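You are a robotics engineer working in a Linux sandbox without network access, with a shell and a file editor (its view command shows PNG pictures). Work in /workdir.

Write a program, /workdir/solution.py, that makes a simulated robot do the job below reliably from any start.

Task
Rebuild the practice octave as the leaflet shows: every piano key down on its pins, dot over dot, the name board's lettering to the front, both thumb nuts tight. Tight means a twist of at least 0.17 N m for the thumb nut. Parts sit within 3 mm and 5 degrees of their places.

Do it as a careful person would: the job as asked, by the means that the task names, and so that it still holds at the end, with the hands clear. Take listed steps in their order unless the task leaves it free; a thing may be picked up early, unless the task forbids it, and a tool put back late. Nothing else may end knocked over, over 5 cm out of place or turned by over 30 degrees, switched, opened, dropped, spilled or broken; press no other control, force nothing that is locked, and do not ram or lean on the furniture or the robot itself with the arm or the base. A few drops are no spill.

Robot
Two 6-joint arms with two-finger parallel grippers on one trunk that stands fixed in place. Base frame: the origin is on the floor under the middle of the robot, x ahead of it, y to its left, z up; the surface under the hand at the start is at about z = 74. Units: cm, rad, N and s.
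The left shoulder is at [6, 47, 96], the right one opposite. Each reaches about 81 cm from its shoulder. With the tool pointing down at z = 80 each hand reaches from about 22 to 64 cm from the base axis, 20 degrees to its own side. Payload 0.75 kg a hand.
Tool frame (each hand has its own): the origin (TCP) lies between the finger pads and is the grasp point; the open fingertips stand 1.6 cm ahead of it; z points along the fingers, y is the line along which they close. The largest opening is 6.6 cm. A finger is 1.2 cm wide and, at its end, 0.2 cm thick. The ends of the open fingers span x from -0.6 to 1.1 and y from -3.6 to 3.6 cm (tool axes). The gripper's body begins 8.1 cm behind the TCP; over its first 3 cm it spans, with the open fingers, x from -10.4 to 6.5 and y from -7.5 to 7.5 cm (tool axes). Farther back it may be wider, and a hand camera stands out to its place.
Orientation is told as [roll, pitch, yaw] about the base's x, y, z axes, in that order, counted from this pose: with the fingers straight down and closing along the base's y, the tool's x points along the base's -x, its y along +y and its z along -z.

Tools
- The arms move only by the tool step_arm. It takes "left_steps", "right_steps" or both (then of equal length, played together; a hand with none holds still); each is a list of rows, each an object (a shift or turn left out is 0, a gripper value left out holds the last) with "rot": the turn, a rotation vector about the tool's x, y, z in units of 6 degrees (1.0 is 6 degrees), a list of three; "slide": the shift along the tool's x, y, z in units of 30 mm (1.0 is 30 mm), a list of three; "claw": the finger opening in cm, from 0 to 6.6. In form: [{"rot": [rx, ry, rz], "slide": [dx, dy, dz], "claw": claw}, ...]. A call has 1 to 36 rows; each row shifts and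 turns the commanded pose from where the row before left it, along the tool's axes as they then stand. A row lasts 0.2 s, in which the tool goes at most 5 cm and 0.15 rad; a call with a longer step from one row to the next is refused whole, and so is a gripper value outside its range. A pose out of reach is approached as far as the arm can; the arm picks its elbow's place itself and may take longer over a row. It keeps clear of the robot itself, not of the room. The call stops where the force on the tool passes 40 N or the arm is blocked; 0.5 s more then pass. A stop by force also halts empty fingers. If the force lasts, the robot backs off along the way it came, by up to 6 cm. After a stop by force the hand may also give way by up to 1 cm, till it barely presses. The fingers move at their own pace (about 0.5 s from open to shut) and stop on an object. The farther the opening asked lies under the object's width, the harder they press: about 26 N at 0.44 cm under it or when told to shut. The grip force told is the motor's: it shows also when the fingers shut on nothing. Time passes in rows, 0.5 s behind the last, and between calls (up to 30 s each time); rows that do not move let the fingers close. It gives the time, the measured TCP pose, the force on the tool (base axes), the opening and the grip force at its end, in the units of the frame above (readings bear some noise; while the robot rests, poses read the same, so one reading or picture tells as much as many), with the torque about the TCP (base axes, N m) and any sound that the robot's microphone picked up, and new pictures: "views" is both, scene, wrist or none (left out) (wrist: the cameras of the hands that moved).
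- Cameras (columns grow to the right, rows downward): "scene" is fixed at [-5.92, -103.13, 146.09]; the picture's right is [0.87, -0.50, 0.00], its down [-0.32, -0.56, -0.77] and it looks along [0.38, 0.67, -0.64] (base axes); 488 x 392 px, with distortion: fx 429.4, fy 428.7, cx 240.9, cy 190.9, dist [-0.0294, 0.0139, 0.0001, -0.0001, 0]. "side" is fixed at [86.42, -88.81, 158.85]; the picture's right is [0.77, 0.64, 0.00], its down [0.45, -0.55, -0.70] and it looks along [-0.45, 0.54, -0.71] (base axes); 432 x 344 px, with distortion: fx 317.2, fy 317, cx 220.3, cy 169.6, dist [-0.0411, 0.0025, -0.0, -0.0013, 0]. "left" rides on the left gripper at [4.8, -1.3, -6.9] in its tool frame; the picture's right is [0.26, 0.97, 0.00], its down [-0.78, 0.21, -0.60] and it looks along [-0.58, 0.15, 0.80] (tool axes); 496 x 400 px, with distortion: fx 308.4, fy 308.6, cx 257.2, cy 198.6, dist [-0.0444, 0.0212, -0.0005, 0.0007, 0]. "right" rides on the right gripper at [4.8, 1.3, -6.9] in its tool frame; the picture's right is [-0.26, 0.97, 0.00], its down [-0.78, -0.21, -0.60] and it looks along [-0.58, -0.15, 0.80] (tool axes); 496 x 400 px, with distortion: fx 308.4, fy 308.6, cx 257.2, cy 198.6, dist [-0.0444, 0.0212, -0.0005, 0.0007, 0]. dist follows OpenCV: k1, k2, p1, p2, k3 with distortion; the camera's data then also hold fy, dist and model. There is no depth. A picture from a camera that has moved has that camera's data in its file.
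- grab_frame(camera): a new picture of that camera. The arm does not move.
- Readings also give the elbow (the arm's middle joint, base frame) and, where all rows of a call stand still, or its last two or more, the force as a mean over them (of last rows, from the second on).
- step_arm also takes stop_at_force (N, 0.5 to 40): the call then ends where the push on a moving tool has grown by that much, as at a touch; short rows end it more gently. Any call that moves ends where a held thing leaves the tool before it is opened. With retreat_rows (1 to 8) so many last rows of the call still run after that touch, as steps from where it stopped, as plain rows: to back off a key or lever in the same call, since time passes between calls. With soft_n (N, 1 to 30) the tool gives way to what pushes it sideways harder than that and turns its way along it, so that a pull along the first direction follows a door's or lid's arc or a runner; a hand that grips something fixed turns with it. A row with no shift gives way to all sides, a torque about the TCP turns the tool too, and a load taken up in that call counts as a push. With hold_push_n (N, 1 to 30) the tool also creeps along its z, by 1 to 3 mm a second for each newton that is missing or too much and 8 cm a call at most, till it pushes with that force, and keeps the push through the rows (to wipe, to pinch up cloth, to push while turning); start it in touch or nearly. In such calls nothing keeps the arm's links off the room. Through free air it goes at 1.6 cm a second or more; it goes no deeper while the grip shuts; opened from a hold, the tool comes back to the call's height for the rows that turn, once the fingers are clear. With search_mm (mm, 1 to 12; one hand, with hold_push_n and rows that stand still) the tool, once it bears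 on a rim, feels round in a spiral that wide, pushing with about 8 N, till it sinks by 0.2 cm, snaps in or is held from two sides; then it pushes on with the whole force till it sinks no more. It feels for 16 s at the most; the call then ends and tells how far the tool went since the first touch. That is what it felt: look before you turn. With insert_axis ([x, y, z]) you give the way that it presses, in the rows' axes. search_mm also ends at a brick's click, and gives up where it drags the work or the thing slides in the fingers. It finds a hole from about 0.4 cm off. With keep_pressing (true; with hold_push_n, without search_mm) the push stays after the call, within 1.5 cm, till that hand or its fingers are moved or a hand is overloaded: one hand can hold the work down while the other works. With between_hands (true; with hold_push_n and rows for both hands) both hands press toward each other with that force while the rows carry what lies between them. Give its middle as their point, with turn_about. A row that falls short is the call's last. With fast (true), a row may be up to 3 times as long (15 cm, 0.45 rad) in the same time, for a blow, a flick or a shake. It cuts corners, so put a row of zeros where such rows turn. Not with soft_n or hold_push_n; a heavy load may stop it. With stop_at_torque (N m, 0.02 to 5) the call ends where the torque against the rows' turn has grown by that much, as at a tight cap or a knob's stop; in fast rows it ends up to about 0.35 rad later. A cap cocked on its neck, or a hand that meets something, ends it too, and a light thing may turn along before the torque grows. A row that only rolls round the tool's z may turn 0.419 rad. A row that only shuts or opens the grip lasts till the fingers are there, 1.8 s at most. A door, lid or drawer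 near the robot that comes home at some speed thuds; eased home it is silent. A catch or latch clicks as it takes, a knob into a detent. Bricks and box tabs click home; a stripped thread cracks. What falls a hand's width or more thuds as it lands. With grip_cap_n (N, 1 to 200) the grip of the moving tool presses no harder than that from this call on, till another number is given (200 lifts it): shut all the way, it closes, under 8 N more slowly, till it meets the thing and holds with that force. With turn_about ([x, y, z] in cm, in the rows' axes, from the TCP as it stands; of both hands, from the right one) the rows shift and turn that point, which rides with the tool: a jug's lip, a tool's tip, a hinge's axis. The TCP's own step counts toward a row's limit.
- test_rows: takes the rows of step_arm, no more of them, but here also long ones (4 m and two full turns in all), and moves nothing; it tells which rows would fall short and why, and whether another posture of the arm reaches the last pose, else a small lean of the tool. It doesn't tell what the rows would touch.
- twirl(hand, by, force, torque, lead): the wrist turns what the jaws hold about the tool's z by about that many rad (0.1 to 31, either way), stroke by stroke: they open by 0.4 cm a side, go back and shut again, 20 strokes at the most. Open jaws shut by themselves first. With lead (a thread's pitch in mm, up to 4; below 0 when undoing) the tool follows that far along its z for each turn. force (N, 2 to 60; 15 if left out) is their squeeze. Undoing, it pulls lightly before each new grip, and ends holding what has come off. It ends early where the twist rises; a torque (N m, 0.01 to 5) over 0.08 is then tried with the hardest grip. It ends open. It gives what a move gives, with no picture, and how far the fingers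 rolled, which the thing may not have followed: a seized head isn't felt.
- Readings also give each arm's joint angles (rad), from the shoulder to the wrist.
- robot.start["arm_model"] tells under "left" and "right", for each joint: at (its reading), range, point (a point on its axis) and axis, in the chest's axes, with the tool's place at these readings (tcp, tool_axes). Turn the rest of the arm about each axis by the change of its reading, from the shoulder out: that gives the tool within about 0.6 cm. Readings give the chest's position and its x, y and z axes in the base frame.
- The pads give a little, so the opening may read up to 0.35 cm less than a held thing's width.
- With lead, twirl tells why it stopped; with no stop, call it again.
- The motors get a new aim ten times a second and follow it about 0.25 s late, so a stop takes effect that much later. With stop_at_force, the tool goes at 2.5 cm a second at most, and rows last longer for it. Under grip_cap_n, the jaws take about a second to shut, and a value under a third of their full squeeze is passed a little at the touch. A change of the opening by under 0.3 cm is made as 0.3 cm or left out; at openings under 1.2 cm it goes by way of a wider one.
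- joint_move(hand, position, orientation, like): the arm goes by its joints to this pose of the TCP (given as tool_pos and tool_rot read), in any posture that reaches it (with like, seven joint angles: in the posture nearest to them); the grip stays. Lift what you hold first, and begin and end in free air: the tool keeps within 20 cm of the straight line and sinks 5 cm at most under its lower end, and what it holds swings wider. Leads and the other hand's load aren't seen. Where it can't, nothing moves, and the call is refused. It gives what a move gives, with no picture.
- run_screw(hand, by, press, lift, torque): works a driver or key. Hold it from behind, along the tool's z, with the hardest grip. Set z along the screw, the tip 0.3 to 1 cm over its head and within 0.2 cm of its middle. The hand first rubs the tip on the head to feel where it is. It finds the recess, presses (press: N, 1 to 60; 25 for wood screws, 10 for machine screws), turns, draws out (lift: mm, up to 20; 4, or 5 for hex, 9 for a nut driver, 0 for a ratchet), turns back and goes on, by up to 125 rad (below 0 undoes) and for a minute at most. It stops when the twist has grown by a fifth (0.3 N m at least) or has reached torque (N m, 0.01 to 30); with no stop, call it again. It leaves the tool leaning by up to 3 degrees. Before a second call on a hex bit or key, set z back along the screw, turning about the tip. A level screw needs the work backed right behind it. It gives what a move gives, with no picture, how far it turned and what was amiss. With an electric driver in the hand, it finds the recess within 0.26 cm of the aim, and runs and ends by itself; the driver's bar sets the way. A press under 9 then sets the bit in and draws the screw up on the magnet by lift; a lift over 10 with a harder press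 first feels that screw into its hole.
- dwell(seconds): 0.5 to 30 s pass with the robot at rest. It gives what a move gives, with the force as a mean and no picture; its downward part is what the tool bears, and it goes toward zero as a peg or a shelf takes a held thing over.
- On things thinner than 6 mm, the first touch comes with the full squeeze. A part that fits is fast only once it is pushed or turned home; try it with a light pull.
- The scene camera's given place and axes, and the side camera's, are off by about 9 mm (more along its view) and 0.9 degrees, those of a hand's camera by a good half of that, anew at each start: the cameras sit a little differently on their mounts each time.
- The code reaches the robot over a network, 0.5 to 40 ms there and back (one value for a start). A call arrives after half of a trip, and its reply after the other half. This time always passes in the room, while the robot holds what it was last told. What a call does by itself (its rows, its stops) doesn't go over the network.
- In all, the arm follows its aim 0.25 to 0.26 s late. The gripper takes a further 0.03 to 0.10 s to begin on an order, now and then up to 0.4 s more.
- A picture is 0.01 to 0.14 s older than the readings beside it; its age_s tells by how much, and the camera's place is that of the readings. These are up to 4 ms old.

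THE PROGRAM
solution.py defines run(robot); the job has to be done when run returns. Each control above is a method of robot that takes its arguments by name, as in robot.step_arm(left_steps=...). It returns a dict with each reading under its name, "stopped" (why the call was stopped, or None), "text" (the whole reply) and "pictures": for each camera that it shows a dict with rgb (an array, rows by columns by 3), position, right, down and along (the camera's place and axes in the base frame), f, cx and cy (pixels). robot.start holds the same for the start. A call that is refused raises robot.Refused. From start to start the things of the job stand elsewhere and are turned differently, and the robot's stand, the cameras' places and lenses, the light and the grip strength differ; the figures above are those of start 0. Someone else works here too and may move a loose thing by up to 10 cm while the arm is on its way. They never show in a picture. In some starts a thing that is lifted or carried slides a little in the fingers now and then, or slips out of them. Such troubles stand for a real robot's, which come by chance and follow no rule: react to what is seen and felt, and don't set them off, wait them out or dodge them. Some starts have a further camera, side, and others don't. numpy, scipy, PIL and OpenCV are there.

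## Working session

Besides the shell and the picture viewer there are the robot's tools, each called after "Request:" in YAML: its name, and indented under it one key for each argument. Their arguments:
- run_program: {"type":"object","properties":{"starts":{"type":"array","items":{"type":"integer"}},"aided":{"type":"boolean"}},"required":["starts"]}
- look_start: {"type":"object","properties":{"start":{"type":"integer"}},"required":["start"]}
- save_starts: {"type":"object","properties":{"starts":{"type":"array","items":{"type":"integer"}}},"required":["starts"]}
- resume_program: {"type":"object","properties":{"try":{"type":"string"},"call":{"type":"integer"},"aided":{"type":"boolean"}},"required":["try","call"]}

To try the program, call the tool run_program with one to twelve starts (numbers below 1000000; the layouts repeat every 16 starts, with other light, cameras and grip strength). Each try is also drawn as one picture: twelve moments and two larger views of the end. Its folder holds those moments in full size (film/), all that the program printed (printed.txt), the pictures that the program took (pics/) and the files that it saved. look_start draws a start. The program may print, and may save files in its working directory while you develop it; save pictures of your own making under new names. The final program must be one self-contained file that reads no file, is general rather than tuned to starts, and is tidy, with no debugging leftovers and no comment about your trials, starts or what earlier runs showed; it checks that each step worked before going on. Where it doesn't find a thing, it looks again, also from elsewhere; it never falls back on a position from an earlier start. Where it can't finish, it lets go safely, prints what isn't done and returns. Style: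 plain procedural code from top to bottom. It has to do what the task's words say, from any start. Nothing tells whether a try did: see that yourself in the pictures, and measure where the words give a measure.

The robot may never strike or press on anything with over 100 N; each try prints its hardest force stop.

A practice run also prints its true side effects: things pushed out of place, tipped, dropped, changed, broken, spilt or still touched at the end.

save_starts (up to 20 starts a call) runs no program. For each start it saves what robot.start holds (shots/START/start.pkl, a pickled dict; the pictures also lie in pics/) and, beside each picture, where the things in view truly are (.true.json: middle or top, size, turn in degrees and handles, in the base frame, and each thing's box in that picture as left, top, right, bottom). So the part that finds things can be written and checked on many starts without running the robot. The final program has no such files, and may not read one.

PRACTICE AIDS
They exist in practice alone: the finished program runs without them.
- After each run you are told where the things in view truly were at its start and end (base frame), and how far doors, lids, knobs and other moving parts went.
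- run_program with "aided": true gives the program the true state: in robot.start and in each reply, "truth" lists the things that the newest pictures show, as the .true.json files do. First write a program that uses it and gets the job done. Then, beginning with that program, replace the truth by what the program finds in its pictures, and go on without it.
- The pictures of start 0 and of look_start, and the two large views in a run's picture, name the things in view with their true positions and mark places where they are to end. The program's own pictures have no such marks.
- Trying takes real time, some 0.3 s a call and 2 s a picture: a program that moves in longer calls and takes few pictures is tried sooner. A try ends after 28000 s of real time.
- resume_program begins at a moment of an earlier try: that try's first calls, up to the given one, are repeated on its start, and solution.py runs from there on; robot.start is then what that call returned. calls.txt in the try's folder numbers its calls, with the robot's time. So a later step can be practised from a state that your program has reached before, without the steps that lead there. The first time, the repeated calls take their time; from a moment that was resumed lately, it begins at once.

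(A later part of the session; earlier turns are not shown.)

```bash
cd /workdir && cat src/a_geo.py src/b_fing.py src/b_parts.py src/c_vis.py
```

```text
import functools
import itertools

import cv2
import numpy as np
from scipy.spatial import ConvexHull
from scipy.spatial.transform import Rotation


class Record:
    def __init__(self, **fields):
        self.__dict__.update(fields)


class Setback(Exception):
    """A step did not work out."""


# ---------------------------------------------------------------- poses (4 x 4, cm)

X, Y, Z = np.eye(3)
DOWN = np.diag([-1.0, 1.0, -1.0])


def turn(vector):
    return cv2.Rodrigues(np.array(vector, float))[0]


def turn_vector(matrix):
    return Rotation.from_matrix(matrix).as_rotvec()


def pose(position=(0, 0, 0), matrix=np.eye(3)):
    result = np.eye(4)
    result[:3, :3], result[:3, 3] = matrix, position
    return result


def inverse(a):
    return pose(-a[:3, :3].T @ a[:3, 3], a[:3, :3].T)


def apply(a, points):
    return np.asarray(points) @ a[:3, :3].T + a[:3, 3]


def twist(six):
    return pose(six[:3], turn(six[3:]))


def flat_pose(x, y, z, yaw):
    return pose((x, y, z), turn(Z * yaw))


def yaw_of(a):
    return np.arctan2(a[1, 0], a[0, 0])


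def untwist(a):
    return np.r_[a[:3, 3], turn_vector(a[:3, :3])]


def shifted(a, shift):
    return a + pose(shift) - np.eye(4)


def gap(a, b):
    """Shift and turn from pose a to pose b, in the axes that both are given in."""
    return np.r_[b[:3, 3] - a[:3, 3], turn_vector(b[:3, :3] @ a[:3, :3].T)]


def nudged(a, six):
    return pose(a[:3, 3] + six[:3], turn(six[3:]) @ a[:3, :3])


def norm(vector):
    return float(np.linalg.norm(vector))


# ---------------------------------------------------------------- shapes made of convex solids

PAINTS = {  # of faces that look up
    "table": (86, 118, 95), "board": (182, 170, 113), "wood": (195, 198, 135), "white": (220, 263, 245),
    "black": (62, 70, 65), "mahogany": (101, 80, 67), "felt": (74, 107, 83), "steel": (195, 185, 135),
    "brass": (143, 136, 74), "hole": (62, 60, 42), "finger": (58, 62, 60), "shelf": (72, 82, 82),
    "red": (202, 88, 79), "orange": (222, 159, 79), "yellow": (221, 252, 88), "green": (80, 179, 93),
    "teal": (72, 190, 187), "blue": (74, 121, 224), "purple": (121, 91, 181), "pink": (222, 175, 210),
}
PAINT = {name: number for number, name in enumerate(PAINTS)}
LOG_PAINTS = np.log(np.array(list(PAINTS.values())) + 15.0)


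def solid(points, paint, traced=True):
    """A convex solid; only the edges of traced solids are sought in pictures."""
    return Record(points=np.array(points, float), paint=PAINT[paint], traced=traced)


def box(xs, ys, zs, paint, traced=True):
    return solid(list(itertools.product(xs, ys, zs)), paint, traced)


def rod(x, y, radius, zs, paint, sides=12, traced=True):
    angles = (np.arange(sides) + 0.5) * 2 * np.pi / sides
    radius = radius * (1 + 3.3 / sides ** 2)
    return solid([(x + radius * np.cos(a), y + radius * np.sin(a), z) for z in zs for a in angles], paint, traced)


def padded(rows, length):
    return rows[np.minimum(np.arange(length), len(rows) - 1)]


def shape(solids):
    """Packs solids into arrays of corners, face planes and edges."""
    all_planes, edges, faces = [], [], []
    for number, item in enumerate(solids):
        planes = ConvexHull(item.points).equations
        planes = planes[np.unique(planes.round(4) + 0.0, axis=0, return_index=True)[1]]
        on_face = np.abs(item.points @ planes[:, :3].T + planes[:, 3]) < 1e-4
        all_planes.append(padded(planes, 18))
        for i, j in itertools.combinations(range(len(planes)), 2) if item.traced else ():
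            shared = np.flatnonzero(on_face[:, i] & on_face[:, j])
            if len(shared) == 2:
                edges.append((number, *shared))
                faces.append((planes[i], planes[j]))
    corners = np.array([padded(item.points, 32) for item in solids])
    edges, faces = np.array(edges, int).reshape(-1, 3), np.array(faces).reshape(-1, 2, 4)
    return Record(corners=corners, planes=np.array(all_planes), paint=np.array([item.paint for item in solids]),
                  edges=edges, ends=corners[edges[:, :1], edges[:, 1:]], faces=faces,
                  sharp=(faces[:, 0, :3] * faces[:, 1, :3]).sum(1) < 0.68,
                  low=corners.min((0, 1)), high=corners.max((0, 1)))


def finger_solids(opening, margin=0.0):
    """The two tapered fingers in the tool's frame, grown by a margin."""
    solids = []
    for side in (1, -1):
        tip = itertools.product((-0.204 - margin, 0.803 + margin), (-0.006 - margin, 0.162 + margin), (1.627 + margin,))
        root = itertools.product((-2.452 - margin, 2.027 + margin), (0.622 - margin, 2.949 + margin), (-4.6,))
        solids.append(solid([(x, side * (opening / 2 + y), z) for x, y, z in (*tip, *root)], "finger"))
    return solids


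@functools.lru_cache
def finger_mask(opening):
    """What the fingers and their rounded roots hide from the hand's camera."""
    profile = ((2.1, -4.3), (2.9, -4.7), (3.25, -5.4), (3.1, -6.4), (-2.6, -4.3), (-3.2, -6.4))
    roots = [solid([(x, side * (opening / 2 + y), z) for x, z in profile for y in (0.55, 3.1)], "finger")
             for side in (1, -1)]
    return shape(finger_solids(opening, 0.05) + roots)


# ---------------------------------------------------------------- the octave: x to the back, y to the left, z up

TABLE = 74.0
SHELF, SHELF_UNDERSIDE, SHELF_EDGE = 83.3, 77.3, 18.3
SHADE = 0.13  # the lowest edge of a thing is lost in its own shadow
BOARD = 1.7
KEY_BED = BOARD + 1.15
BALANCE_X = 15.2
WHITE_KEYS = {"red": 0.49, "orange": 0.0, "yellow": -0.49, "green": 0.49, "teal": 0.165, "blue": -0.165,
              "purple": -0.49, "pink": 0.0}  # dot colour: how far the tail lies off the head's middle
WHITE_YS = (3.5 - np.arange(8)) * 2.35
BLACK_YS = (7.285, 4.465, 0.335, -2.35, -5.037)
SIDE_Y = 10.74
STUD_X, STUD_FOOT, STUD_TOP = 21.0, BOARD + 3.9, BOARD + 6.03


def frame_solids():
    solids = [box((-1.37, 26.5), (-11.89, 11.89), (SHADE, BOARD), "board"),
              box((14.75, 15.65), (-9.33, 9.33), (BOARD, KEY_BED), "board"),
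              box((23.25, 25.55), (-9.42, 9.42), (BOARD, BOARD + 1.03), "board"),
              box((23.27, 25.53), (-9.4, 9.4), (BOARD + 1.03, BOARD + 1.05), "felt")]
    for (colour, tail), y in zip(WHITE_KEYS.items(), WHITE_YS):
        solids.append(rod(1.0, y, 0.8, (BOARD - 0.02, BOARD + 0.005), colour, 16))
    fronts = [(3.0, y, 0.7, y + tail) for tail, y in zip(WHITE_KEYS.values(), WHITE_YS)]
    for x, y, felt, tail_y in fronts + [(6.8, y, 0.6, y) for y in BLACK_YS]:
        solids += [rod(x, y, felt, (BOARD, BOARD + 0.08), "felt", 16),
                   rod(x, y, 0.17, (BOARD + 0.08, BOARD + 1.45), "steel"),
                   rod(BALANCE_X, tail_y, 0.177, (KEY_BED, BOARD + 3.75), "steel")]
    for side in (1, -1):
        post = (side * 9.57, side * 11.91)
        solids += [rod(x, side * SIDE_Y, 0.3, (BOARD, BOARD + 0.91), "board") for x in (2.8, 9.8)]
        solids += [rod(-0.8, side * 8.0, 0.2, (BOARD, BOARD + 0.65), "steel"),
                   box((12.13, 14.27), post, (BOARD, BOARD + 3.2), "mahogany"),
                   box((12.13, 12.61), post, (BOARD + 3.2, BOARD + 5.78), "mahogany"),
                   box((13.79, 14.27), post, (BOARD + 3.2, BOARD + 5.78), "mahogany"),
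                   box((12.61, 13.79), (side * 11.22, post[1]), (BOARD + 3.2, BOARD + 5.78), "mahogany"),
                   box((19.82, 22.17), post, (BOARD, STUD_FOOT), "mahogany"),
                   rod(STUD_X, side * SIDE_Y, 0.27, (STUD_FOOT, STUD_TOP), "brass")]
    return solids


def mark(x, y, radius, z, paint):
    return rod(x, y, radius, (z - 0.02, z + 0.005), paint, 16 if radius > 0.5 else 12)


def white_key_solids(colour):
    y = WHITE_KEYS[colour]
    head = (-1.12, 1.12)
    tail = head if colour == "pink" else (y - 0.635, y + 0.635)
    return [box((-13, -8.48), head, (SHADE, 1.79), "wood"), box((-8.48, 13), tail, (SHADE, 1.79), "wood"),
            box((-13, -8.48), head, (1.79, 1.8), "white"), box((-8.48, -0.21), tail, (1.79, 1.8), "white"),
            mark(-11.17, 0, 0.79, 1.8, colour), mark(BALANCE_X - 13, y, 0.23, 1.79, "hole")]


def black_key_solids():
    sides = (-0.62, 0.62)
    cap = [(x, y, 1.8) for x in (-10.63, -2.85) for y in (-0.58, 0.58)]
    cap += [(x, y, 2.95) for x in (-10.09, -2.86) for y in (-0.505, 0.505)]
    return [box((-10.65, -2.85), sides, (SHADE, 0.83), "wood"), box((-2.85, 10.62), sides, (SHADE, 1.79), "wood"),
            box((-10.65, -2.85), sides, (0.83, 1.8), "black"), solid(cap, "black"), mark(-0.15, 0, 0.23, 1.79, "hole")]


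def cheek_solids():
    profile = ((-5.95, SHADE), (5.95, SHADE), (5.95, 4.4), (-2.97, 4.4), (-5.95, 2.98))
    return [solid([(x, y, z) for x, z in profile for y in (-1.185, 1.185)], "mahogany")]


def bar_solids(length, width, height, paint):
    return [box((-length / 2, length / 2), (-width / 2, width / 2), (SHADE, height), paint)]


def rail_solids():
    return bar_solids(23.8, 1.75, 1.2, "board") + [mark(x, 0, 0.34, 1.2, "hole") for x in (SIDE_Y, -SIDE_Y)]


def nut_solids():
    return [rod(0, 0, 1.235, (SHADE, 1.45), "brass", 16), mark(0, 0, 0.32, 1.45, "hole")]


def handling(width, depth, grips, spare_grips, heights):
    """How a kind of part is handled.

    It is held so deep, for its fitting at one of the grips along it. Over its place it clears the frame at the
    first height, clears its pins at the second and is let go at the third.
    """
    return dict(zip(("clear", "entry", "drop"), heights), width=width, depth=depth, grips=grips, spare_grips=spare_grips)


KEYS = ("white", "wide", "black")
KINDS = {
    "white": handling(1.27, 1.05, (4.5,), (2.5, 0.5, 6.5), (5.2, 3.3, 1.25)),
    "wide": handling(2.22, 1.05, (4.5,), (2.5, 0.5, 6.5), (5.2, 3.3, 1.25)),
    "black": handling(1.24, 1.05, (2.1,), (0.5, 4.0), (4.2, 3.3, 1.25)),
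    "cheek": handling(2.37, 1.05, (0.0, 2.0), (-1.5, 3.5, 4.8), (6.3, 1.5, 0.1)),
    "strip": handling(1.08, 0.7, (0.0,), (-4.0, 4.0, -7.0, 7.0), (3.8, 1.9, 0.35)),
    "name": handling(1.02, 1.4, (0.0,), (-4.0, 4.0, -6.0, 6.0), (3.6, 2.95, 0.2)),
    "rail": handling(1.75, 0.85, (0.0,), (-4.0, 4.0), (3.4, 2.6, 0.15)),
    "nut": handling(2.47, 1.05, (0.0,), (), (2.2, 1.4, 0.55)),
    "handle": handling(0.9, 0.8, (0.0,), (-2.5, 2.5, -5.0, 5.0), (0, 0, 0)),
}


def make_part(name, kind, solids, place=None, tail=0.0):
    """A part has its origin in the middle of its underside; place is where it belongs on the frame, its base once fitted."""
    return Record(name=name, kind=kind, solids=solids, form=shape(solids), place=place, tail=tail, pose=None,
                  last_seen=None, holder=None, base=None, done=False, **KINDS.get(kind, {}))


def lose(part):
    part.pose, part.last_seen, part.base, part.done = None, part.pose, None, False


def make_platform():
    """The top of the robot's own stand, which serves as a shelf between the hands."""
    platform = make_part("platform", "fixed", [box((-20, SHELF_EDGE), (-59, 59), (SHELF_UNDERSIDE, SHELF), "shelf", False)])
    platform.pose = np.eye(4)
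    return platform


def make_parts():
    """The parts in the leaflet's order."""
    across = np.pi / 2
    parts = [make_part(colour + " key", "wide" if colour == "pink" else "white", white_key_solids(colour),
                       flat_pose(13.0, y, KEY_BED, 0), WHITE_KEYS[colour]) for colour, y in zip(WHITE_KEYS, WHITE_YS)]
    parts += [make_part("black key", "black", black_key_solids(), flat_pose(15.35, y, KEY_BED, 0)) for y in BLACK_YS]
    parts += [make_part("cheek block", "cheek", cheek_solids(), flat_pose(6.0, y, BOARD, 0)) for y in (SIDE_Y, -SIDE_Y)]
    parts += [make_part("front strip", "strip", bar_solids(23.8, 1.08, 2.15, "mahogany"), flat_pose(-0.8, 0, BOARD, across)),
              make_part("name board", "name", bar_solids(22.16, 1.02, 3.35, "black"), flat_pose(13.2, 0, BOARD + 3.2, across)),
              make_part("rail", "rail", rail_solids(), flat_pose(STUD_X, 0, STUD_FOOT, across))]
    parts += [make_part("thumb nut", "nut", nut_solids(), flat_pose(STUD_X, y, STUD_FOOT + 1.2, 0)) for y in (SIDE_Y, -SIDE_Y)]
    return parts


# ---------------------------------------------------------------- matching shapes to pictures

GLEAM = np.array([0.6, 0.6, 0.45])  # how much brighter or darker polished brass may look


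def to_pixels(picture, flat):
    """Pixels of points on the camera's plane z = 1."""
    x, y = flat[..., 0], flat[..., 1]
    k1, k2, p1, p2, k3 = picture.get("dist", np.zeros(5))
    r = np.minimum(x * x + y * y, 2.5)
    scale = 1 + r * (k1 + r * (k2 + r * k3))
    column = picture["f"] * (x * scale + 2 * p1 * x * y + p2 * (r + 2 * x * x)) + picture["cx"]
    row = picture.get("fy", picture["f"]) * (y * scale + p1 * (r + 2 * y * y) + 2 * p2 * x * y) + picture["cy"]
    return column.astype(np.float32), row.astype(np.float32)


def colours_at(picture, flat):
    """Colours at a two-dimensional array of such points, and which of them lie in the picture."""
    column, row = to_pixels(picture, flat)
    height, width = picture["rgb"].shape[:2]
    inside = (column > 2) & (column < width - 3) & (row > 2) & (row < height - 3)
    return cv2.remap(picture["rgb"].astype(np.float32), column, row, cv2.INTER_LINEAR), inside


def cast(bodies, flat):
    """Depth, paint, face normal and body of what each ray meets first; bodies are (shape, pose in camera)."""
    corners = np.concatenate([apply(a, form.corners) for form, a in bodies])
    planes = np.concatenate([form.planes @ inverse(a) for form, a in bodies])
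    paints = np.concatenate([form.paint for form, a in bodies])
    owners = np.concatenate([np.full(len(form.paint), n) for n, (form, a) in enumerate(bodies)])
    outline = corners[..., :2] / np.maximum(corners[..., 2:], 1e-3)
    crosses = (corners[..., 2].min(1) < 1e-3)[:, None]
    low, high = np.where(crosses, -9, outline.min(1)), np.where(crosses, 9, outline.max(1))
    near = ((flat[:, :1] > low[:, 0]) & (flat[:, :1] < high[:, 0])
            & (flat[:, 1:] > low[:, 1]) & (flat[:, 1:] < high[:, 1]))
    ray, item = np.nonzero(near)
    tested = planes[item]
    slope = tested[..., 0] * flat[ray, :1] + tested[..., 1] * flat[ray, 1:] + tested[..., 2]
    depth = -tested[..., 3] / np.where(np.abs(slope) < 1e-9, 1e-9, slope)
    entries = np.where(slope < 0, depth, -np.inf)
    entry, face = entries.max(1), entries.argmax(1)
    hits = np.flatnonzero((entry > 0) & (entry < np.where(slope >= 0, depth, np.inf).min(1)))
    hits = hits[np.argsort(entry[hits])]
    hits = hits[np.unique(ray[hits], return_index=True)[1]]
    met = Record(depth=np.full(len(flat), 999.0), paint=np.full(len(flat), PAINT["table"]),
                 normal=np.zeros((len(flat), 3)), body=np.full(len(flat), -1))
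    met.depth[ray[hits]], met.paint[ray[hits]] = entry[hits], paints[item[hits]]
    met.normal[ray[hits]], met.body[ray[hits]] = tested[hits, face[hits], :3], owners[item[hits]]
    return met


def edge_points(form, a, spacing):
    """Points in the camera's frame along those edges of a shape that face it, evenly spaced in the picture."""
    facing = form.faces @ inverse(a)[:, 3] > 0
    chosen = np.flatnonzero(np.where(form.sharp, facing.any(1), facing[:, 0] != facing[:, 1]))
    ends = apply(a, form.ends[chosen])
    walls = np.array([[1, 0, 0.9], [-1, 0, 0.9], [0, 1, 0.72], [0, -1, 0.72], [0, 0, 1]])
    first, last = ends[:, 0] @ walls.T - 0.2, ends[:, 1] @ walls.T - 0.2
    crossing = first / np.where(np.abs(first - last) < 1e-9, 1e-9, first - last)
    begin = np.where(first < 0, np.where(last < 0, 2, crossing), 0).max(1)
    end = np.where(last < 0, crossing, 1).min(1)
    kept = begin < end
    chosen, ends, begin, end = chosen[kept], ends[kept], begin[kept], end[kept]
    along = ends[:, 1] - ends[:, 0]
    p, q = ends[:, 0] + begin[:, None] * along, ends[:, 0] + end[:, None] * along
    span = q[:, :2] / q[:, 2:] - p[:, :2] / p[:, 2:]
    length = np.linalg.norm(span, axis=1)
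    counts = (np.minimum(2 * length / spacing, length / spacing + 1.5) + (chosen * 0.618) % 1).astype(int)
    edge = np.repeat(np.arange(len(counts)), counts)
    share = (np.arange(len(edge)) - np.repeat(np.cumsum(counts) - counts, counts) + 0.5) / counts[edge]
    share = share * p[edge, 2] / (share * p[edge, 2] + (1 - share) * q[edge, 2])
    across = np.c_[-span[edge, 1], span[edge, 0]] / length[edge, None]
    return p[edge] + share[:, None] * (q - p)[edge], across, chosen[edge]


def find_edges(picture, bodies, sought, reach, up, spacing=6.0, masks=()):
    """For points on the visible edges of the sought bodies: the likeliest edges in the picture across them."""
    pixel = 1 / picture["f"]
    found = [edge_points(*bodies[n], spacing * pixel) for n in sought]
    points, across, edge = (np.concatenate(column) for column in zip(*found))
    body = np.concatenate([np.full(len(item[0]), n) for n, item in zip(sought, found)])
    flat, count = points[:, :2] / points[:, 2:], len(points)
    met = cast(bodies, np.concatenate([flat - 1.6 * pixel * across, flat + 1.6 * pixel * across, flat]))
    one, two = slice(0, count), slice(count, 2 * count)
    paints = LOG_PAINTS[met.paint]
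    aslant = np.where(met.body < 0, 0, 1 - np.clip(met.normal @ up, 0, 1))
    paints -= (0.29 * aslant * (paints.mean(1) - 3.3))[:, None]
    change = paints[two] - paints[one]
    shines = (met.paint[one] == PAINT["brass"]) != (met.paint[two] == PAINT["brass"])
    differs = (np.abs(change).max(1) > 0.2) | shines
    bends = (met.normal[one] * met.normal[two]).sum(1) < 0.75
    steps = np.abs(met.depth[one] - met.depth[two]) > 0.04 * points[:, 2]
    keep = (met.depth[2 * count:] > points[:, 2] - 0.08) & (differs | bends | steps)
    keep &= (met.body[one] == body) | (met.body[two] == body)
    if len(masks):
        keep &= cast(masks, flat).depth > points[:, 2]
    change = change[keep]
    seen = Record(points=points[keep], across=across[keep], flat=flat[keep], body=body[keep], edge=edge[keep],
                  clear=differs[keep], outline=(met.body[one] != met.body[two])[keep], inside=np.zeros(keep.sum(), bool),
                  offsets=np.zeros((keep.sum(), 4)), odds=np.zeros((keep.sum(), 4)))
    if not keep.any():
        return seen

    stations = np.arange(-reach - 3, reach + 4)
    line = seen.flat[:, None] + stations[:, None] * pixel * seen.across[:, None]
    sideways = (seen.across[:, ::-1] * [pixel, -pixel])[:, None]
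    profile, inside = colours_at(picture, line)
    for side in (-1.3, 1.3):
        profile += colours_at(picture, line + side * sideways)[0]
    profile /= 3
    slope = np.linalg.norm(profile[:, 4:-2] - profile[:, 2:-4], axis=2)
    logs = np.log(profile + 15)
    step = (logs[:, 5:-1] + logs[:, 6:] - logs[:, 1:-5] - logs[:, :-6]) / 2
    miss = step - change[:, None]
    spread = (0.22 ** 2 * np.ones((3, 3)) + 0.06 ** 2 * np.eye(3) + 0.35 ** 2 * change[:, :, None] * change[:, None, :]
              + shines[keep, None, None] * (np.outer(GLEAM, GLEAM) + 0.1 ** 2 * np.eye(3)))
    likeness = np.exp(-0.4 * np.einsum("nsi,nij,nsj->ns", miss, np.linalg.inv(spread), miss, optimize=True))
    contrast = (slope / (profile[:, 3:-3].mean(2) + 25)) ** 2
    odds = (likeness + 0.01) * contrast / (contrast + 0.2 ** 2) * (inside[:, :-6] & inside[:, 6:])
    odds[:, 1:-1] *= (slope[:, 1:-1] >= slope[:, :-2]) & (slope[:, 1:-1] > slope[:, 2:])
    best = 1 + np.argsort(-odds[:, 1:-1], axis=1)[:, :4]
    before, peak, after = (np.take_along_axis(slope, best + k, 1) for k in (-1, 0, 1))
    seen.offsets = best - reach + np.clip(0.5 * (after - before) / (np.abs(2 * peak - before - after) + 1e-6), -1, 1)
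    seen.odds = np.take_along_axis(odds, best, 1) * np.where(seen.clear, 1.0, 0.35)[:, None]
    seen.inside = inside[:, reach] & inside[:, reach + 6]
    return seen


def assign(seen, moved, blur):
    """Residuals and weights of edge points that have moved so many pixels, for a given uncertainty."""
    miss = seen.offsets - moved[:, None]
    odds = seen.odds * np.exp(-0.5 * (miss / blur) ** 2)
    total = odds.sum(1) + 1e-9
    return (odds * miss).sum(1) / total, total / (total + 0.08)


def edge_jacobian(points, across, focal, a):
    """Pixels across the edges per unit of a twist in the frame a (a pose in the camera's frame)."""
    slope = focal * np.c_[across, -(across * points[:, :2]).sum(1) / points[:, 2]] / points[:, 2:]
    return np.c_[slope @ a[:3, :3], np.cross(points - a[:3, 3], slope) @ a[:3, :3]]
```

```bash
cd /workdir && cat src/d_arm.py src/e_fit.py src/f_find.py
```

```text
# ---------------------------------------------------------------- the arms

UPPER_ARM, FOREARM, HAND, ELBOW_LEAN = 30.594, 30.0, 20.0, 0.1974
REACH = UPPER_ARM + FOREARM - 0.15
JOINT_LOW = np.array([-2.0, -1.2, 0.0, -2.2, 0.25, -3.0])
JOINT_HIGH = np.array([2.0, 1.21, 2.9, 2.2, 2.15, 3.0])
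FRICTION = np.array([0.0026, 0.005, 0.0068, 0.0018, 0.0026, 0.0024])
TOUCH = 4.0  # N; friction alone shows less than this upward


def tool_poses(arm, q):
    """Tool poses for rows of six joint angles."""
    upper, fore = q[:, 1] + ELBOW_LEAN, q[:, 1] + q[:, 2]
    out = UPPER_ARM * np.sin(upper) + FOREARM * np.sin(fore)
    wrist = np.c_[out * np.cos(q[:, 0]), out * np.sin(q[:, 0]), UPPER_ARM * np.cos(upper) + FOREARM * np.cos(fore)]
    poses = np.tile(np.eye(4), (len(q), 1, 1))
    poses[:, :3, :3] = (Rotation.from_euler("ZY", np.c_[q[:, 0], fore]) * Rotation.from_euler("ZYZ", q[:, 3:])).as_matrix()
    poses[:, :3, 3] = arm.shoulder + wrist + HAND * poses[:, :3, 2]
    return poses


def wrists(arm, poses):
    return poses[:, :3, 3] - HAND * poses[:, :3, 2] - arm.shoulder


def joints_for(arm, poses):
    """Joint angles for these tool poses; a wrist that is too far out is drawn in."""
    poses = np.reshape(poses, (-1, 4, 4))
    wrist = wrists(arm, poses)
    span = np.clip(np.linalg.norm(wrist, axis=1), 1.0, UPPER_ARM + FOREARM - 0.01)
    line = np.arctan2(np.hypot(wrist[:, 0], wrist[:, 1]), wrist[:, 2])
    upper = line - np.arccos((span ** 2 + UPPER_ARM ** 2 - FOREARM ** 2) / (2 * span * UPPER_ARM))
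    fore = line + np.arccos((span ** 2 + FOREARM ** 2 - UPPER_ARM ** 2) / (2 * span * FOREARM))
    heading = np.arctan2(wrist[:, 1], wrist[:, 0])
    rest = Rotation.from_euler("ZY", np.c_[heading, fore]).inv().as_matrix() @ poses[:, :3, :3]
    return np.c_[heading, upper - ELBOW_LEAN, fore - upper + ELBOW_LEAN, np.arctan2(rest[:, 1, 2], rest[:, 0, 2]),
                 np.arccos(np.clip(rest[:, 2, 2], -1, 1)), np.arctan2(rest[:, 2, 1], -rest[:, 2, 0])]


def spare_reach(arm, poses):
    """How many cm each pose lies inside the arm's reach; below zero where a joint cannot take it."""
    poses = np.reshape(poses, (-1, 4, 4))
    q = joints_for(arm, poses) - arm.offsets
    room = np.minimum(q - JOINT_LOW, JOINT_HIGH - q).min(1)
    return np.minimum(REACH - np.linalg.norm(wrists(arm, poses), axis=1), 40 * room)


def hand_pose(position, yaw=0.0, pitch=0.0, roll=0.0):
    return pose(position, Rotation.from_euler("xyz", [roll, pitch, yaw]).as_matrix() @ DOWN)


def lean_and_yaw(arm, a):
    """A tool pose as a lean from straight down and a yaw, the latter counted as the wrist is wound."""
    axis = np.cross(-Z, a[:3, 2])
    lean = axis / max(norm(axis), 1e-9) * np.arctan2(norm(axis), -a[2, 2])
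    upright = turn(-lean) @ a[:3, :3] @ DOWN
    q = joints_for(arm, a)[0]
    wound = q[0] - q[5] - q[3] * np.cos(q[4])
    return lean, wound + (np.arctan2(upright[1, 0], upright[0, 0]) - wound + np.pi) % (2 * np.pi) - np.pi


def route(arm, stations, pace=1.0):
    """Poses, one a row, on straight lines through the stations."""
    poses = []
    for a, b in zip(stations, stations[1:]):
        (lean, yaw), (next_lean, next_yaw) = lean_and_yaw(arm, a), lean_and_yaw(arm, b)
        angle = np.hypot(norm(next_lean - lean), next_yaw - yaw)
        count = int(max(norm(b[:3, 3] - a[:3, 3]) / 3.6, angle / 0.115) / pace) + 1
        for share in np.arange(1, count + 1) / count:
            matrix = turn(lean + share * (next_lean - lean)) @ turn(Z * (yaw + share * (next_yaw - yaw))) @ DOWN
            poses.append(pose(a[:3, 3] + share * (b[:3, 3] - a[:3, 3]), matrix))
    return np.array(poses)


def sag(q):
    """How far the arm's own weight draws each joint past its aim."""
    fore = q[:, 1] + q[:, 2]
    hand = np.sin(fore) * np.cos(q[:, 4]) + np.cos(fore) * np.sin(q[:, 4]) * np.cos(q[:, 3])
    levers = np.c_[np.sin(q[:, 1] + ELBOW_LEAN), np.sin(fore), hand]
    return levers @ np.array([[0, 0.0163, 0, 0, 0, 0], [0, 0.0149, 0.0063, 0, 0, 0], [0, 0.0044, 0.0065, 0, 0, 0]])


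def make_arm(reply, side):
    """offsets are the errors of the joints' readings; trim is what the last picture added to them."""
    shoulder = np.add(reply["chest position"], reply["arm_model"][side]["point"][1])
    return Record(side=side, sign=1 if side == "left" else -1, shoulder=shoulder, offsets=np.zeros(6), trim=np.eye(4),
                  aim=None, mount=None, held=None, sweeps=0)


def other_arm(bench, arm):
    return bench.arms[bench.arms[0] is arm]


def read_arms(bench, reply):
    """Takes in the readings of a reply; arm.pose is where the tool truly is, as far as is known."""
    bench.reply = reply
    for arm in bench.arms:
        roll, pitch, yaw = reply[arm.side + "_tool_rot"]
        arm.read = hand_pose(reply[arm.side + "_tool_pos"], yaw, pitch, roll)
        arm.joints = joints_for(arm, arm.read)[0]
        arm.pose = arm.trim @ tool_poses(arm, arm.joints[None] + arm.offsets)[0]
        arm.opening = max(reply[arm.side + "_grip_width"], 0.0)
        if arm.aim is None:
            arm.aim = tool_poses(arm, arm.joints - sag(arm.joints[None]))[0]
        if arm.held:
            arm.held.pose = arm.pose @ arm.held.grip


def rows_to(arm, aims):
    """Rows that take the commanded pose through the aims."""
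    rows = []
    for aim in aims:
        whole = untwist(inverse(arm.aim) @ aim)
        for left in range(int(max(norm(whole[:3]) / 4.9, norm(whole[3:]) / 0.147)) + 1, 0, -1):
            step = untwist(inverse(arm.aim) @ aim) / left
            rows.append({"slide": (step[:3] / 3).tolist(), "rot": (step[3:] / np.radians(6)).tolist()})
            arm.aim = arm.aim @ twist(step)
    return rows


def play(bench, arm, rows, **options):
    """Plays rows; tells whether they ran to their end."""
    for first in range(0, len(rows), 36):
        try:
            read_arms(bench, bench.robot.step_arm(**{arm.side + "_steps": rows[first:first + 36]}, **options))
        except bench.robot.Refused as refusal:
            arm.aim = arm.read
            raise Setback(f"the robot refused a move: {refusal}")
        if bench.reply["stopped"]:
            arm.aim = arm.read
        check_grips(bench)
        if bench.reply["stopped"]:
            return False
    return True


def check_grips(bench):
    for arm in bench.arms:
        part = arm.held
        if part and arm.opening < 0.45 * part.width:
            arm.held = part.holder = None
            lose(part)
            raise Setback(f"the {part.name} slipped out of the hand")


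def bearing(bench, arm):
    """How hard the hand bears down on something."""
    return bench.reply[arm.side + "_contact_force"][2]


def move(bench, arm, *stations, claw=None, pace=1.0, free=True, **options):
    """Moves through true tool poses and tells whether nothing stopped it.

    Each joint is led by its sag and its friction, and the latter is taken back at the end. After a move
    through free air, what is left of the error corrects the idea of where the commanded pose lies.
    """
    path = inverse(arm.trim) @ np.array([arm.pose, *route(arm, [arm.pose, *stations], pace)])
    q = joints_for(arm, path) - arm.offsets
    droop = sag(q[1:])
    friction = FRICTION + 0.63 * np.abs(droop) * (np.arange(6) == 1)
    led = q[1:] - droop + friction * np.clip(np.diff(q, axis=0) / 0.001, -1, 1)
    rows = rows_to(arm, tool_poses(arm, np.vstack([led, led[-1], led[-1], q[-1] - droop[-1]])))
    if claw is not None:
        rows[0]["claw"] = claw
    ended = play(bench, arm, rows, **options)
    if ended and free and bearing(bench, arm) < TOUCH:
        error = gap(tool_poses(arm, q[-1:])[0], arm.read)
        size = np.abs(error / np.repeat([0.2, 0.006], 3)).max()
        arm.aim = nudged(arm.aim, error * (1 - 0.7 / max(size, 1)))
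    return ended


def arrive(bench, arm, target, within=0.08, **options):
    """Moves to a pose in free air, and again till it is met; tells how far off it stays."""
    touches = 0
    for _ in range(4):
        ended = move(bench, arm, target, **options)
        touches += max(bearing(bench, arm) // TOUCH, 0)
        if not ended or touches > 1:
            raise Setback("the hand met something")
        error = gap(target, arm.pose)
        miss = max(norm(error[:2]), abs(error[2]) / 2.2, 12 * norm(error[3:]))
        if miss < within:
            break
    return miss


def set_fingers(bench, arm, opening):
    play(bench, arm, [{"claw": float(np.clip(opening, 0, 6.6))}])


# ---------------------------------------------------------------- fitting cameras and things to pictures

WIDE = ((40, 18), (28, 12), (18, 7), (10, 4), (6, 2), (4, 1))  # pixels: how far to seek edges, and how sure they are
MEDIUM, FINE = WIDE[2:], WIDE[4:]
OFFSET_SPREAD = np.array([0.025, 0.012, 0.012, 0.05, 0.02, 0.03])
CAMERA_SPREAD = np.array([0.15, 0.15, 0.15, 0.004, 0.004, 0.004])


def lying(a, shift, yaw):
    """The spread of the pose a where it can only slide and turn on a level top."""
    upward = np.arange(3) == np.abs(a[2, :3]).argmax()
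    return np.r_[np.where(upward, 1e-3, shift), np.where(upward, yaw, 1e-4)]


def take_shot(bench, arm):
    """The picture of this hand's camera in the last reply."""
    other = other_arm(bench, arm)
    return Record(picture=bench.reply["pictures"][arm.side], arm=arm, joints=arm.joints, opening=arm.opening,
                  fingers=finger_mask(arm.opening), other=(other.opening, other.pose), slack=np.zeros(6))


def camera_pose(shot):
    return tool_poses(shot.arm, shot.joints[None] + shot.arm.offsets)[0] @ shot.arm.mount @ twist(shot.slack)


def masks_in(shot):
    """The fingers of both hands, as shapes and poses in the camera's frame."""
    opening, a = shot.other
    return [(shot.fingers, inverse(shot.arm.mount)), (finger_mask(round(opening, 1)), inverse(camera_pose(shot)) @ a)]


def camera_jacobian(shot):
    """The camera's twist per unit of each joint's offset."""
    poses = tool_poses(shot.arm, shot.joints + shot.arm.offsets + 1e-4 * np.eye(7, 6, -1)) @ shot.arm.mount
    return np.array([untwist(inverse(poses[0]) @ a) for a in poses[1:]]).T / 1e-4


def in_view(form, a):
    corners = apply(a, list(itertools.product(*zip(form.low, form.high))))
    walls = np.array([[1, 0, 0.9], [-1, 0, 0.9], [0, 1, 0.72], [0, -1, 0.72]])
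    return (corners @ walls.T > 0).any(0).all()


def bodies_in(shot, things):
    """Those of the things that may show in a shot, and their shapes and poses in the camera's frame."""
    view = inverse(camera_pose(shot))
    placed = {thing: inverse(shot.arm.mount) @ thing.grip if thing.holder is shot.arm else view @ thing.pose
              for thing in things if thing.pose is not None}
    shown = [thing for thing, a in placed.items() if in_view(thing.form, a)]
    return shown, [(thing.form, placed[thing]) for thing in shown]


def refine(shots, things, spreads, schedule, arms=(), slack=CAMERA_SPREAD):
    """Shifts the cameras, the things named in spreads and the arms' joint offsets till the edges match.

    Gives for each thing the number of its clear edge points, and the share of them that were found,
    lengthwise or crosswise, whichever is less. Fitted parts go and count with the frame.
    """
    unknowns = [*arms, *shots, *spreads]
    columns = {unknown: np.arange(6) + 6 * n for n, unknown in enumerate(unknowns)}
    firmness = np.concatenate([OFFSET_SPREAD] * len(arms) + [slack] * len(shots) + list(spreads.values())) ** -2.0
    strayed = np.concatenate([arm.offsets for arm in arms] + [shot.slack for shot in shots] + [np.zeros(6)] * len(spreads))
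    leaders = {thing: thing.base if thing.base in things and thing not in spreads else thing for thing in things}
    for reach, blur in schedule:
        terms = []
        for shot in shots:
            shown, bodies = bodies_in(shot, things)
            if not shown:
                continue
            seen = find_edges(shot.picture, bodies, range(len(bodies)), reach, camera_pose(shot)[2, :3], masks=masks_in(shot))
            focal = shot.picture["f"]
            standing = np.array([thing.holder is not shot.arm for thing in shown])[seen.body, None]
            blocks = {shot: -edge_jacobian(seen.points, seen.across, focal, np.eye(4)) * standing}
            if shot.arm in arms:
                blocks[shot.arm] = blocks[shot] @ camera_jacobian(shot)
            for n, thing in enumerate(shown):
                if thing in spreads:
                    moved = np.array([leaders[other] is thing for other in shown])[seen.body, None]
                    blocks[thing] = edge_jacobian(seen.points, seen.across, focal, bodies[n][1]) * moved
            terms.append((seen, shown, bodies, np.hstack(list(blocks.values())), np.concatenate([columns[k] for k in blocks])))
        step = np.zeros(len(firmness))
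        for spread in np.geomspace(blur, blur / 2, 5):
            normal, pull = np.diag(firmness), -firmness * (strayed + step)
            for seen, shown, bodies, jacobian, where in terms:
                miss, seen.found = assign(seen, jacobian @ step[where], spread)
                weighted = jacobian.T * seen.found / (4 * spread ** 2 + 1)
                normal[np.ix_(where, where)] += weighted @ jacobian
                pull[where] += weighted @ miss
            step += np.linalg.solve(normal, pull)
        strayed += step
        for arm in arms:
            arm.offsets = strayed[columns[arm]]
        for shot in shots:
            shot.slack = strayed[columns[shot]]
        for thing in spreads:
            thing.pose = thing.pose @ twist(step[columns[thing]])
            if thing.holder:
                thing.grip = thing.grip @ twist(step[columns[thing]])
        for thing, leader in leaders.items():
            if leader is not thing:
                thing.pose = leader.pose @ thing.place
    matches = {thing: Record(found=np.zeros(3), sought=np.zeros(3)) for thing in things}
    for seen, shown, bodies, jacobian, where in terms:
        for n, thing in enumerate(shown):
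            own = np.array([thing in (other, leaders[other]) for other in shown])[seen.body] & seen.clear & seen.inside
            ways = edge_jacobian(seen.points[own], seen.across[own], 1, bodies[n][1])[:, :3] ** 2
            ways /= ways.sum(1, keepdims=True)
            matches[thing].found += seen.found[own] @ ways
            matches[thing].sought += ways.sum(0)
    for match in matches.values():
        match.share, match.count = (match.found / (match.sought + 1))[:2].min(), match.sought.sum()
        match.overall = match.found.sum() / (match.count + 8)
        match.good = match.overall > 0.18 and ((match.found + 1) / (match.sought + 3))[:2].min() > 0.2
    return matches


def mount_in(shot):
    """Where the hand's camera sits on the tool, from the fingers' edges in one of its pictures."""
    picture, fingers = shot.picture, shape(finger_solids(shot.opening))
    axes = Rotation.from_matrix(np.array([picture["right"], picture["down"], picture["along"]]).T).as_matrix()
    told = mount = inverse(tool_poses(shot.arm, shot.joints[None])[0]) @ pose(picture["position"], axes)
    firmness = np.diag(0.5 / np.repeat([0.4, 0.01], 3) ** 2)
    for reach, blur in ((45, 20), *WIDE[1:]):
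        seen = find_edges(picture, [(fingers, inverse(mount))], [0], reach, axes[2], 4.0)
        useful = seen.outline & seen.inside & (apply(mount, seen.points)[:, 2] > -3.6)
        jacobian = -edge_jacobian(seen.points, seen.across, picture["f"], np.eye(4))
        strayed, step = untwist(inverse(told) @ mount), np.zeros(6)
        for spread in np.geomspace(blur, blur / 2, 8):
            miss, found = assign(seen, jacobian @ step, spread)
            weighted = jacobian.T * found * useful / (4 * max(spread, 0.7) ** 2)
            step += np.linalg.solve(weighted @ jacobian + firmness, weighted @ miss - firmness @ (strayed + step))
        mount = mount @ twist(step)
    return untwist(mount)


# ---------------------------------------------------------------- finding things on maps seen from above

CELL = 0.3
MAP_XS, MAP_YS = np.arange(-12, 110, CELL), np.arange(-108, 84, CELL)
WORKTOP = ((10, 86), (-84, 60))
TINT_AXES = np.array([[1, 1, 1], [1, -1, 0], [1, 1, -2]], np.float32) / np.array([[3], [1], [2]], np.float32)
TINT_SPREADS = {"table": (0.2, 0.04, 0.03), "white": (0.13, 0.04, 0.06), "black": (0.2, 0.035, 0.035),
                "mahogany": (0.2, 0.08, 0.06), "felt": (0.2, 0.05, 0.04), "wood": (0.14, 0.035, 0.05),
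                "board": (0.17, 0.035, 0.05), "brass": (0.2, 0.04, 0.07)}


def open_pixels(shot):
    """Where a picture is not hidden by the fingers."""
    clear = np.ones(shot.picture["rgb"].shape[:2], np.float32)
    for corners in apply(inverse(shot.arm.mount), shot.fingers.corners):
        flat = corners[:, :2] / np.maximum(corners[:, 2:], 0.3)
        outline = flat * shot.picture["f"] + (shot.picture["cx"], shot.picture["cy"])
        cv2.fillConvexPoly(clear, cv2.convexHull(outline.astype(np.int32)), 0)
    return cv2.erode(clear, np.ones((11, 11)))


def raw_tints(shot):
    """Brightness and two hues of each pixel."""
    return np.log(cv2.GaussianBlur(shot.picture["rgb"].astype(np.float32), (0, 0), 0.7) + 15) @ TINT_AXES.T


def commonest_hue(shots):
    hues = np.concatenate([raw_tints(shot)[open_pixels(shot) > 0][::7, 1:] for shot in shots])
    counts, first, second = np.histogram2d(*hues.T, 100, ((-0.8, 0.2), (-0.4, 0.6)))
    i, j = np.unravel_index(cv2.GaussianBlur(counts, (0, 0), 3).argmax(), counts.shape)
    return np.array([first[i], second[j]]) + 0.005


def tints(shot):
    """The picture's tints, evened out by those of the table in it."""
    tint, table = raw_tints(shot), TINT_AXES @ LOG_PAINTS[PAINT["table"]]
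    levels = tint[(np.abs(tint[..., 1:] - shot.arm.table_hue).max(2) < 0.06) & (open_pixels(shot) > 0), 0]
    return (tint + table - np.r_[np.median(levels) if len(levels) > 500 else table[0], shot.arm.table_hue]).astype(np.float32)


def likeness(tint, paint):
    miss = (tint - TINT_AXES @ LOG_PAINTS[PAINT[paint]]) / TINT_SPREADS.get(paint, (0.2, 0.12, 0.14))
    return (1 / (1 + np.exp(np.minimum(0.5 * (miss ** 2).sum(-1), 30) - 3.5))).astype(np.float32)


def make_maps(shots, layers):
    """For each (height, paint): how much each cell at that height looks like the paint.

    A cell counts as table if any shot shows the table through it.
    """
    total = np.zeros((len(layers), len(MAP_XS), len(MAP_YS)), np.float32)
    weight = total.copy()
    for shot in shots:
        tint, clear, camera = tints(shot), open_pixels(shot), camera_pose(shot)
        alike = {paint: likeness(tint, paint) for paint in {paint for height, paint in layers}}
        near = tuple(slice(*np.searchsorted(axis, (middle - 45, middle + 45))) for axis, middle in zip((MAP_XS, MAP_YS), camera[:2, 3]))
        xs, ys = np.meshgrid(MAP_XS[near[0]], MAP_YS[near[1]], indexing="ij")
        for level in {height for height, paint in layers}:
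            points = apply(inverse(camera), np.dstack([xs, ys, np.full(xs.shape, level)]))
            pixels = to_pixels(shot.picture, points[..., :2] / np.maximum(points[..., 2:], 0.1))
            seen = cv2.remap(clear, *pixels, cv2.INTER_NEAREST)
            steep = seen * ((camera[2, 3] - level) / np.linalg.norm(points, axis=2)) ** 4
            for n, (height, paint) in enumerate(layers):
                if height == level:
                    value = cv2.remap(alike[paint], *pixels, cv2.INTER_LINEAR)
                    if paint == "table":
                        total[n][near] = np.maximum(total[n][near], value * seen)
                        weight[n][near] = np.maximum(weight[n][near], seen)
                    else:
                        total[n][near] += value * steep
                        weight[n][near] += steep
    return (total + 0.004) / (weight + 0.01)


def stencil(form, rest):
    """Points on and around the top of a shape that lies in the pose rest: places, layers on the maps and weights."""
    corners = apply(rest, form.corners.reshape(-1, 3))
    spans = [np.linspace(low + 0.3, high - 0.3, min(int((high - low) / 1.2), 9) * 2 + 3)
             for low, high in zip(corners.min(0)[:2], corners.max(0)[:2])]
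    points = np.array(list(itertools.product(*(np.r_[span[0] - 0.9, span, span[-1] + 0.9] for span in spans))))
    met = cast([(form, pose((0, 0, 9000), DOWN) @ rest)], points * [-1, 1] / (9000 - corners[:, 2].max()))
    inside = met.body == 0
    distance = np.linalg.norm(points[:, None] - points[inside], axis=2)
    heights = np.round((9000 - met.depth[inside][distance.argmin(1)] - 0.2) / 0.6) * 0.6 + 0.2
    around = ~inside & (distance.min(1) > 0.8)
    kept = inside | around
    layers = [(round(height, 1), list(PAINTS)[paint]) for height, paint in zip(heights[kept], met.paint[kept])]
    weights = np.where(inside, 0.65 / inside.sum(), 0.35 / around.sum())
    return Record(points=points[kept], layers=layers, weights=weights[kept].astype(np.float32), rest=rest)


def search(shots, stencils, area, yaws, count):
    """For each stencil the best places in the area, as (score, pose)."""
    layers = sorted({layer for item in stencils for layer in item.layers})
    maps = make_maps(shots, layers)
    within = np.outer(*((axis > low) & (axis < high) for axis, (low, high) in zip((MAP_XS, MAP_YS), area)))
    results = []
    for item in stencils:
        numbers = np.array([layers.index(layer) for layer in item.layers])
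        central = numbers[np.linalg.norm(item.points, axis=1) < 1.3]
        seeds = np.flatnonzero(within & (maps[[n for n in central if layers[n][1] != "table"]].max(0) > 0.41))
        scores = np.zeros((len(yaws), len(seeds)), np.float32)
        for n, yaw in enumerate(yaws):
            rows, columns = np.round(item.points @ turn(Z * yaw)[:2, :2].T / CELL).astype(int).T
            for jump, weight in zip(numbers * within.size + rows * len(MAP_YS) + columns, item.weights):
                scores[n] += weight * maps.ravel()[seeds + jump]
        places = np.c_[MAP_XS[seeds // len(MAP_YS)], MAP_YS[seeds % len(MAP_YS)]]
        best, found = scores.max(0), []
        while len(found) < count and best.any():
            n = best.argmax()
            a = flat_pose(*places[n], 0, yaws[scores[:, n].argmax()])
            found.append((float(best[n]), a @ item.rest))
            best[(np.abs((places - places[n]) @ a[:2, :2]) < item.points.max(0) * [0.8, 1]).all(1)] = 0
        results.append(found)
    return results
```

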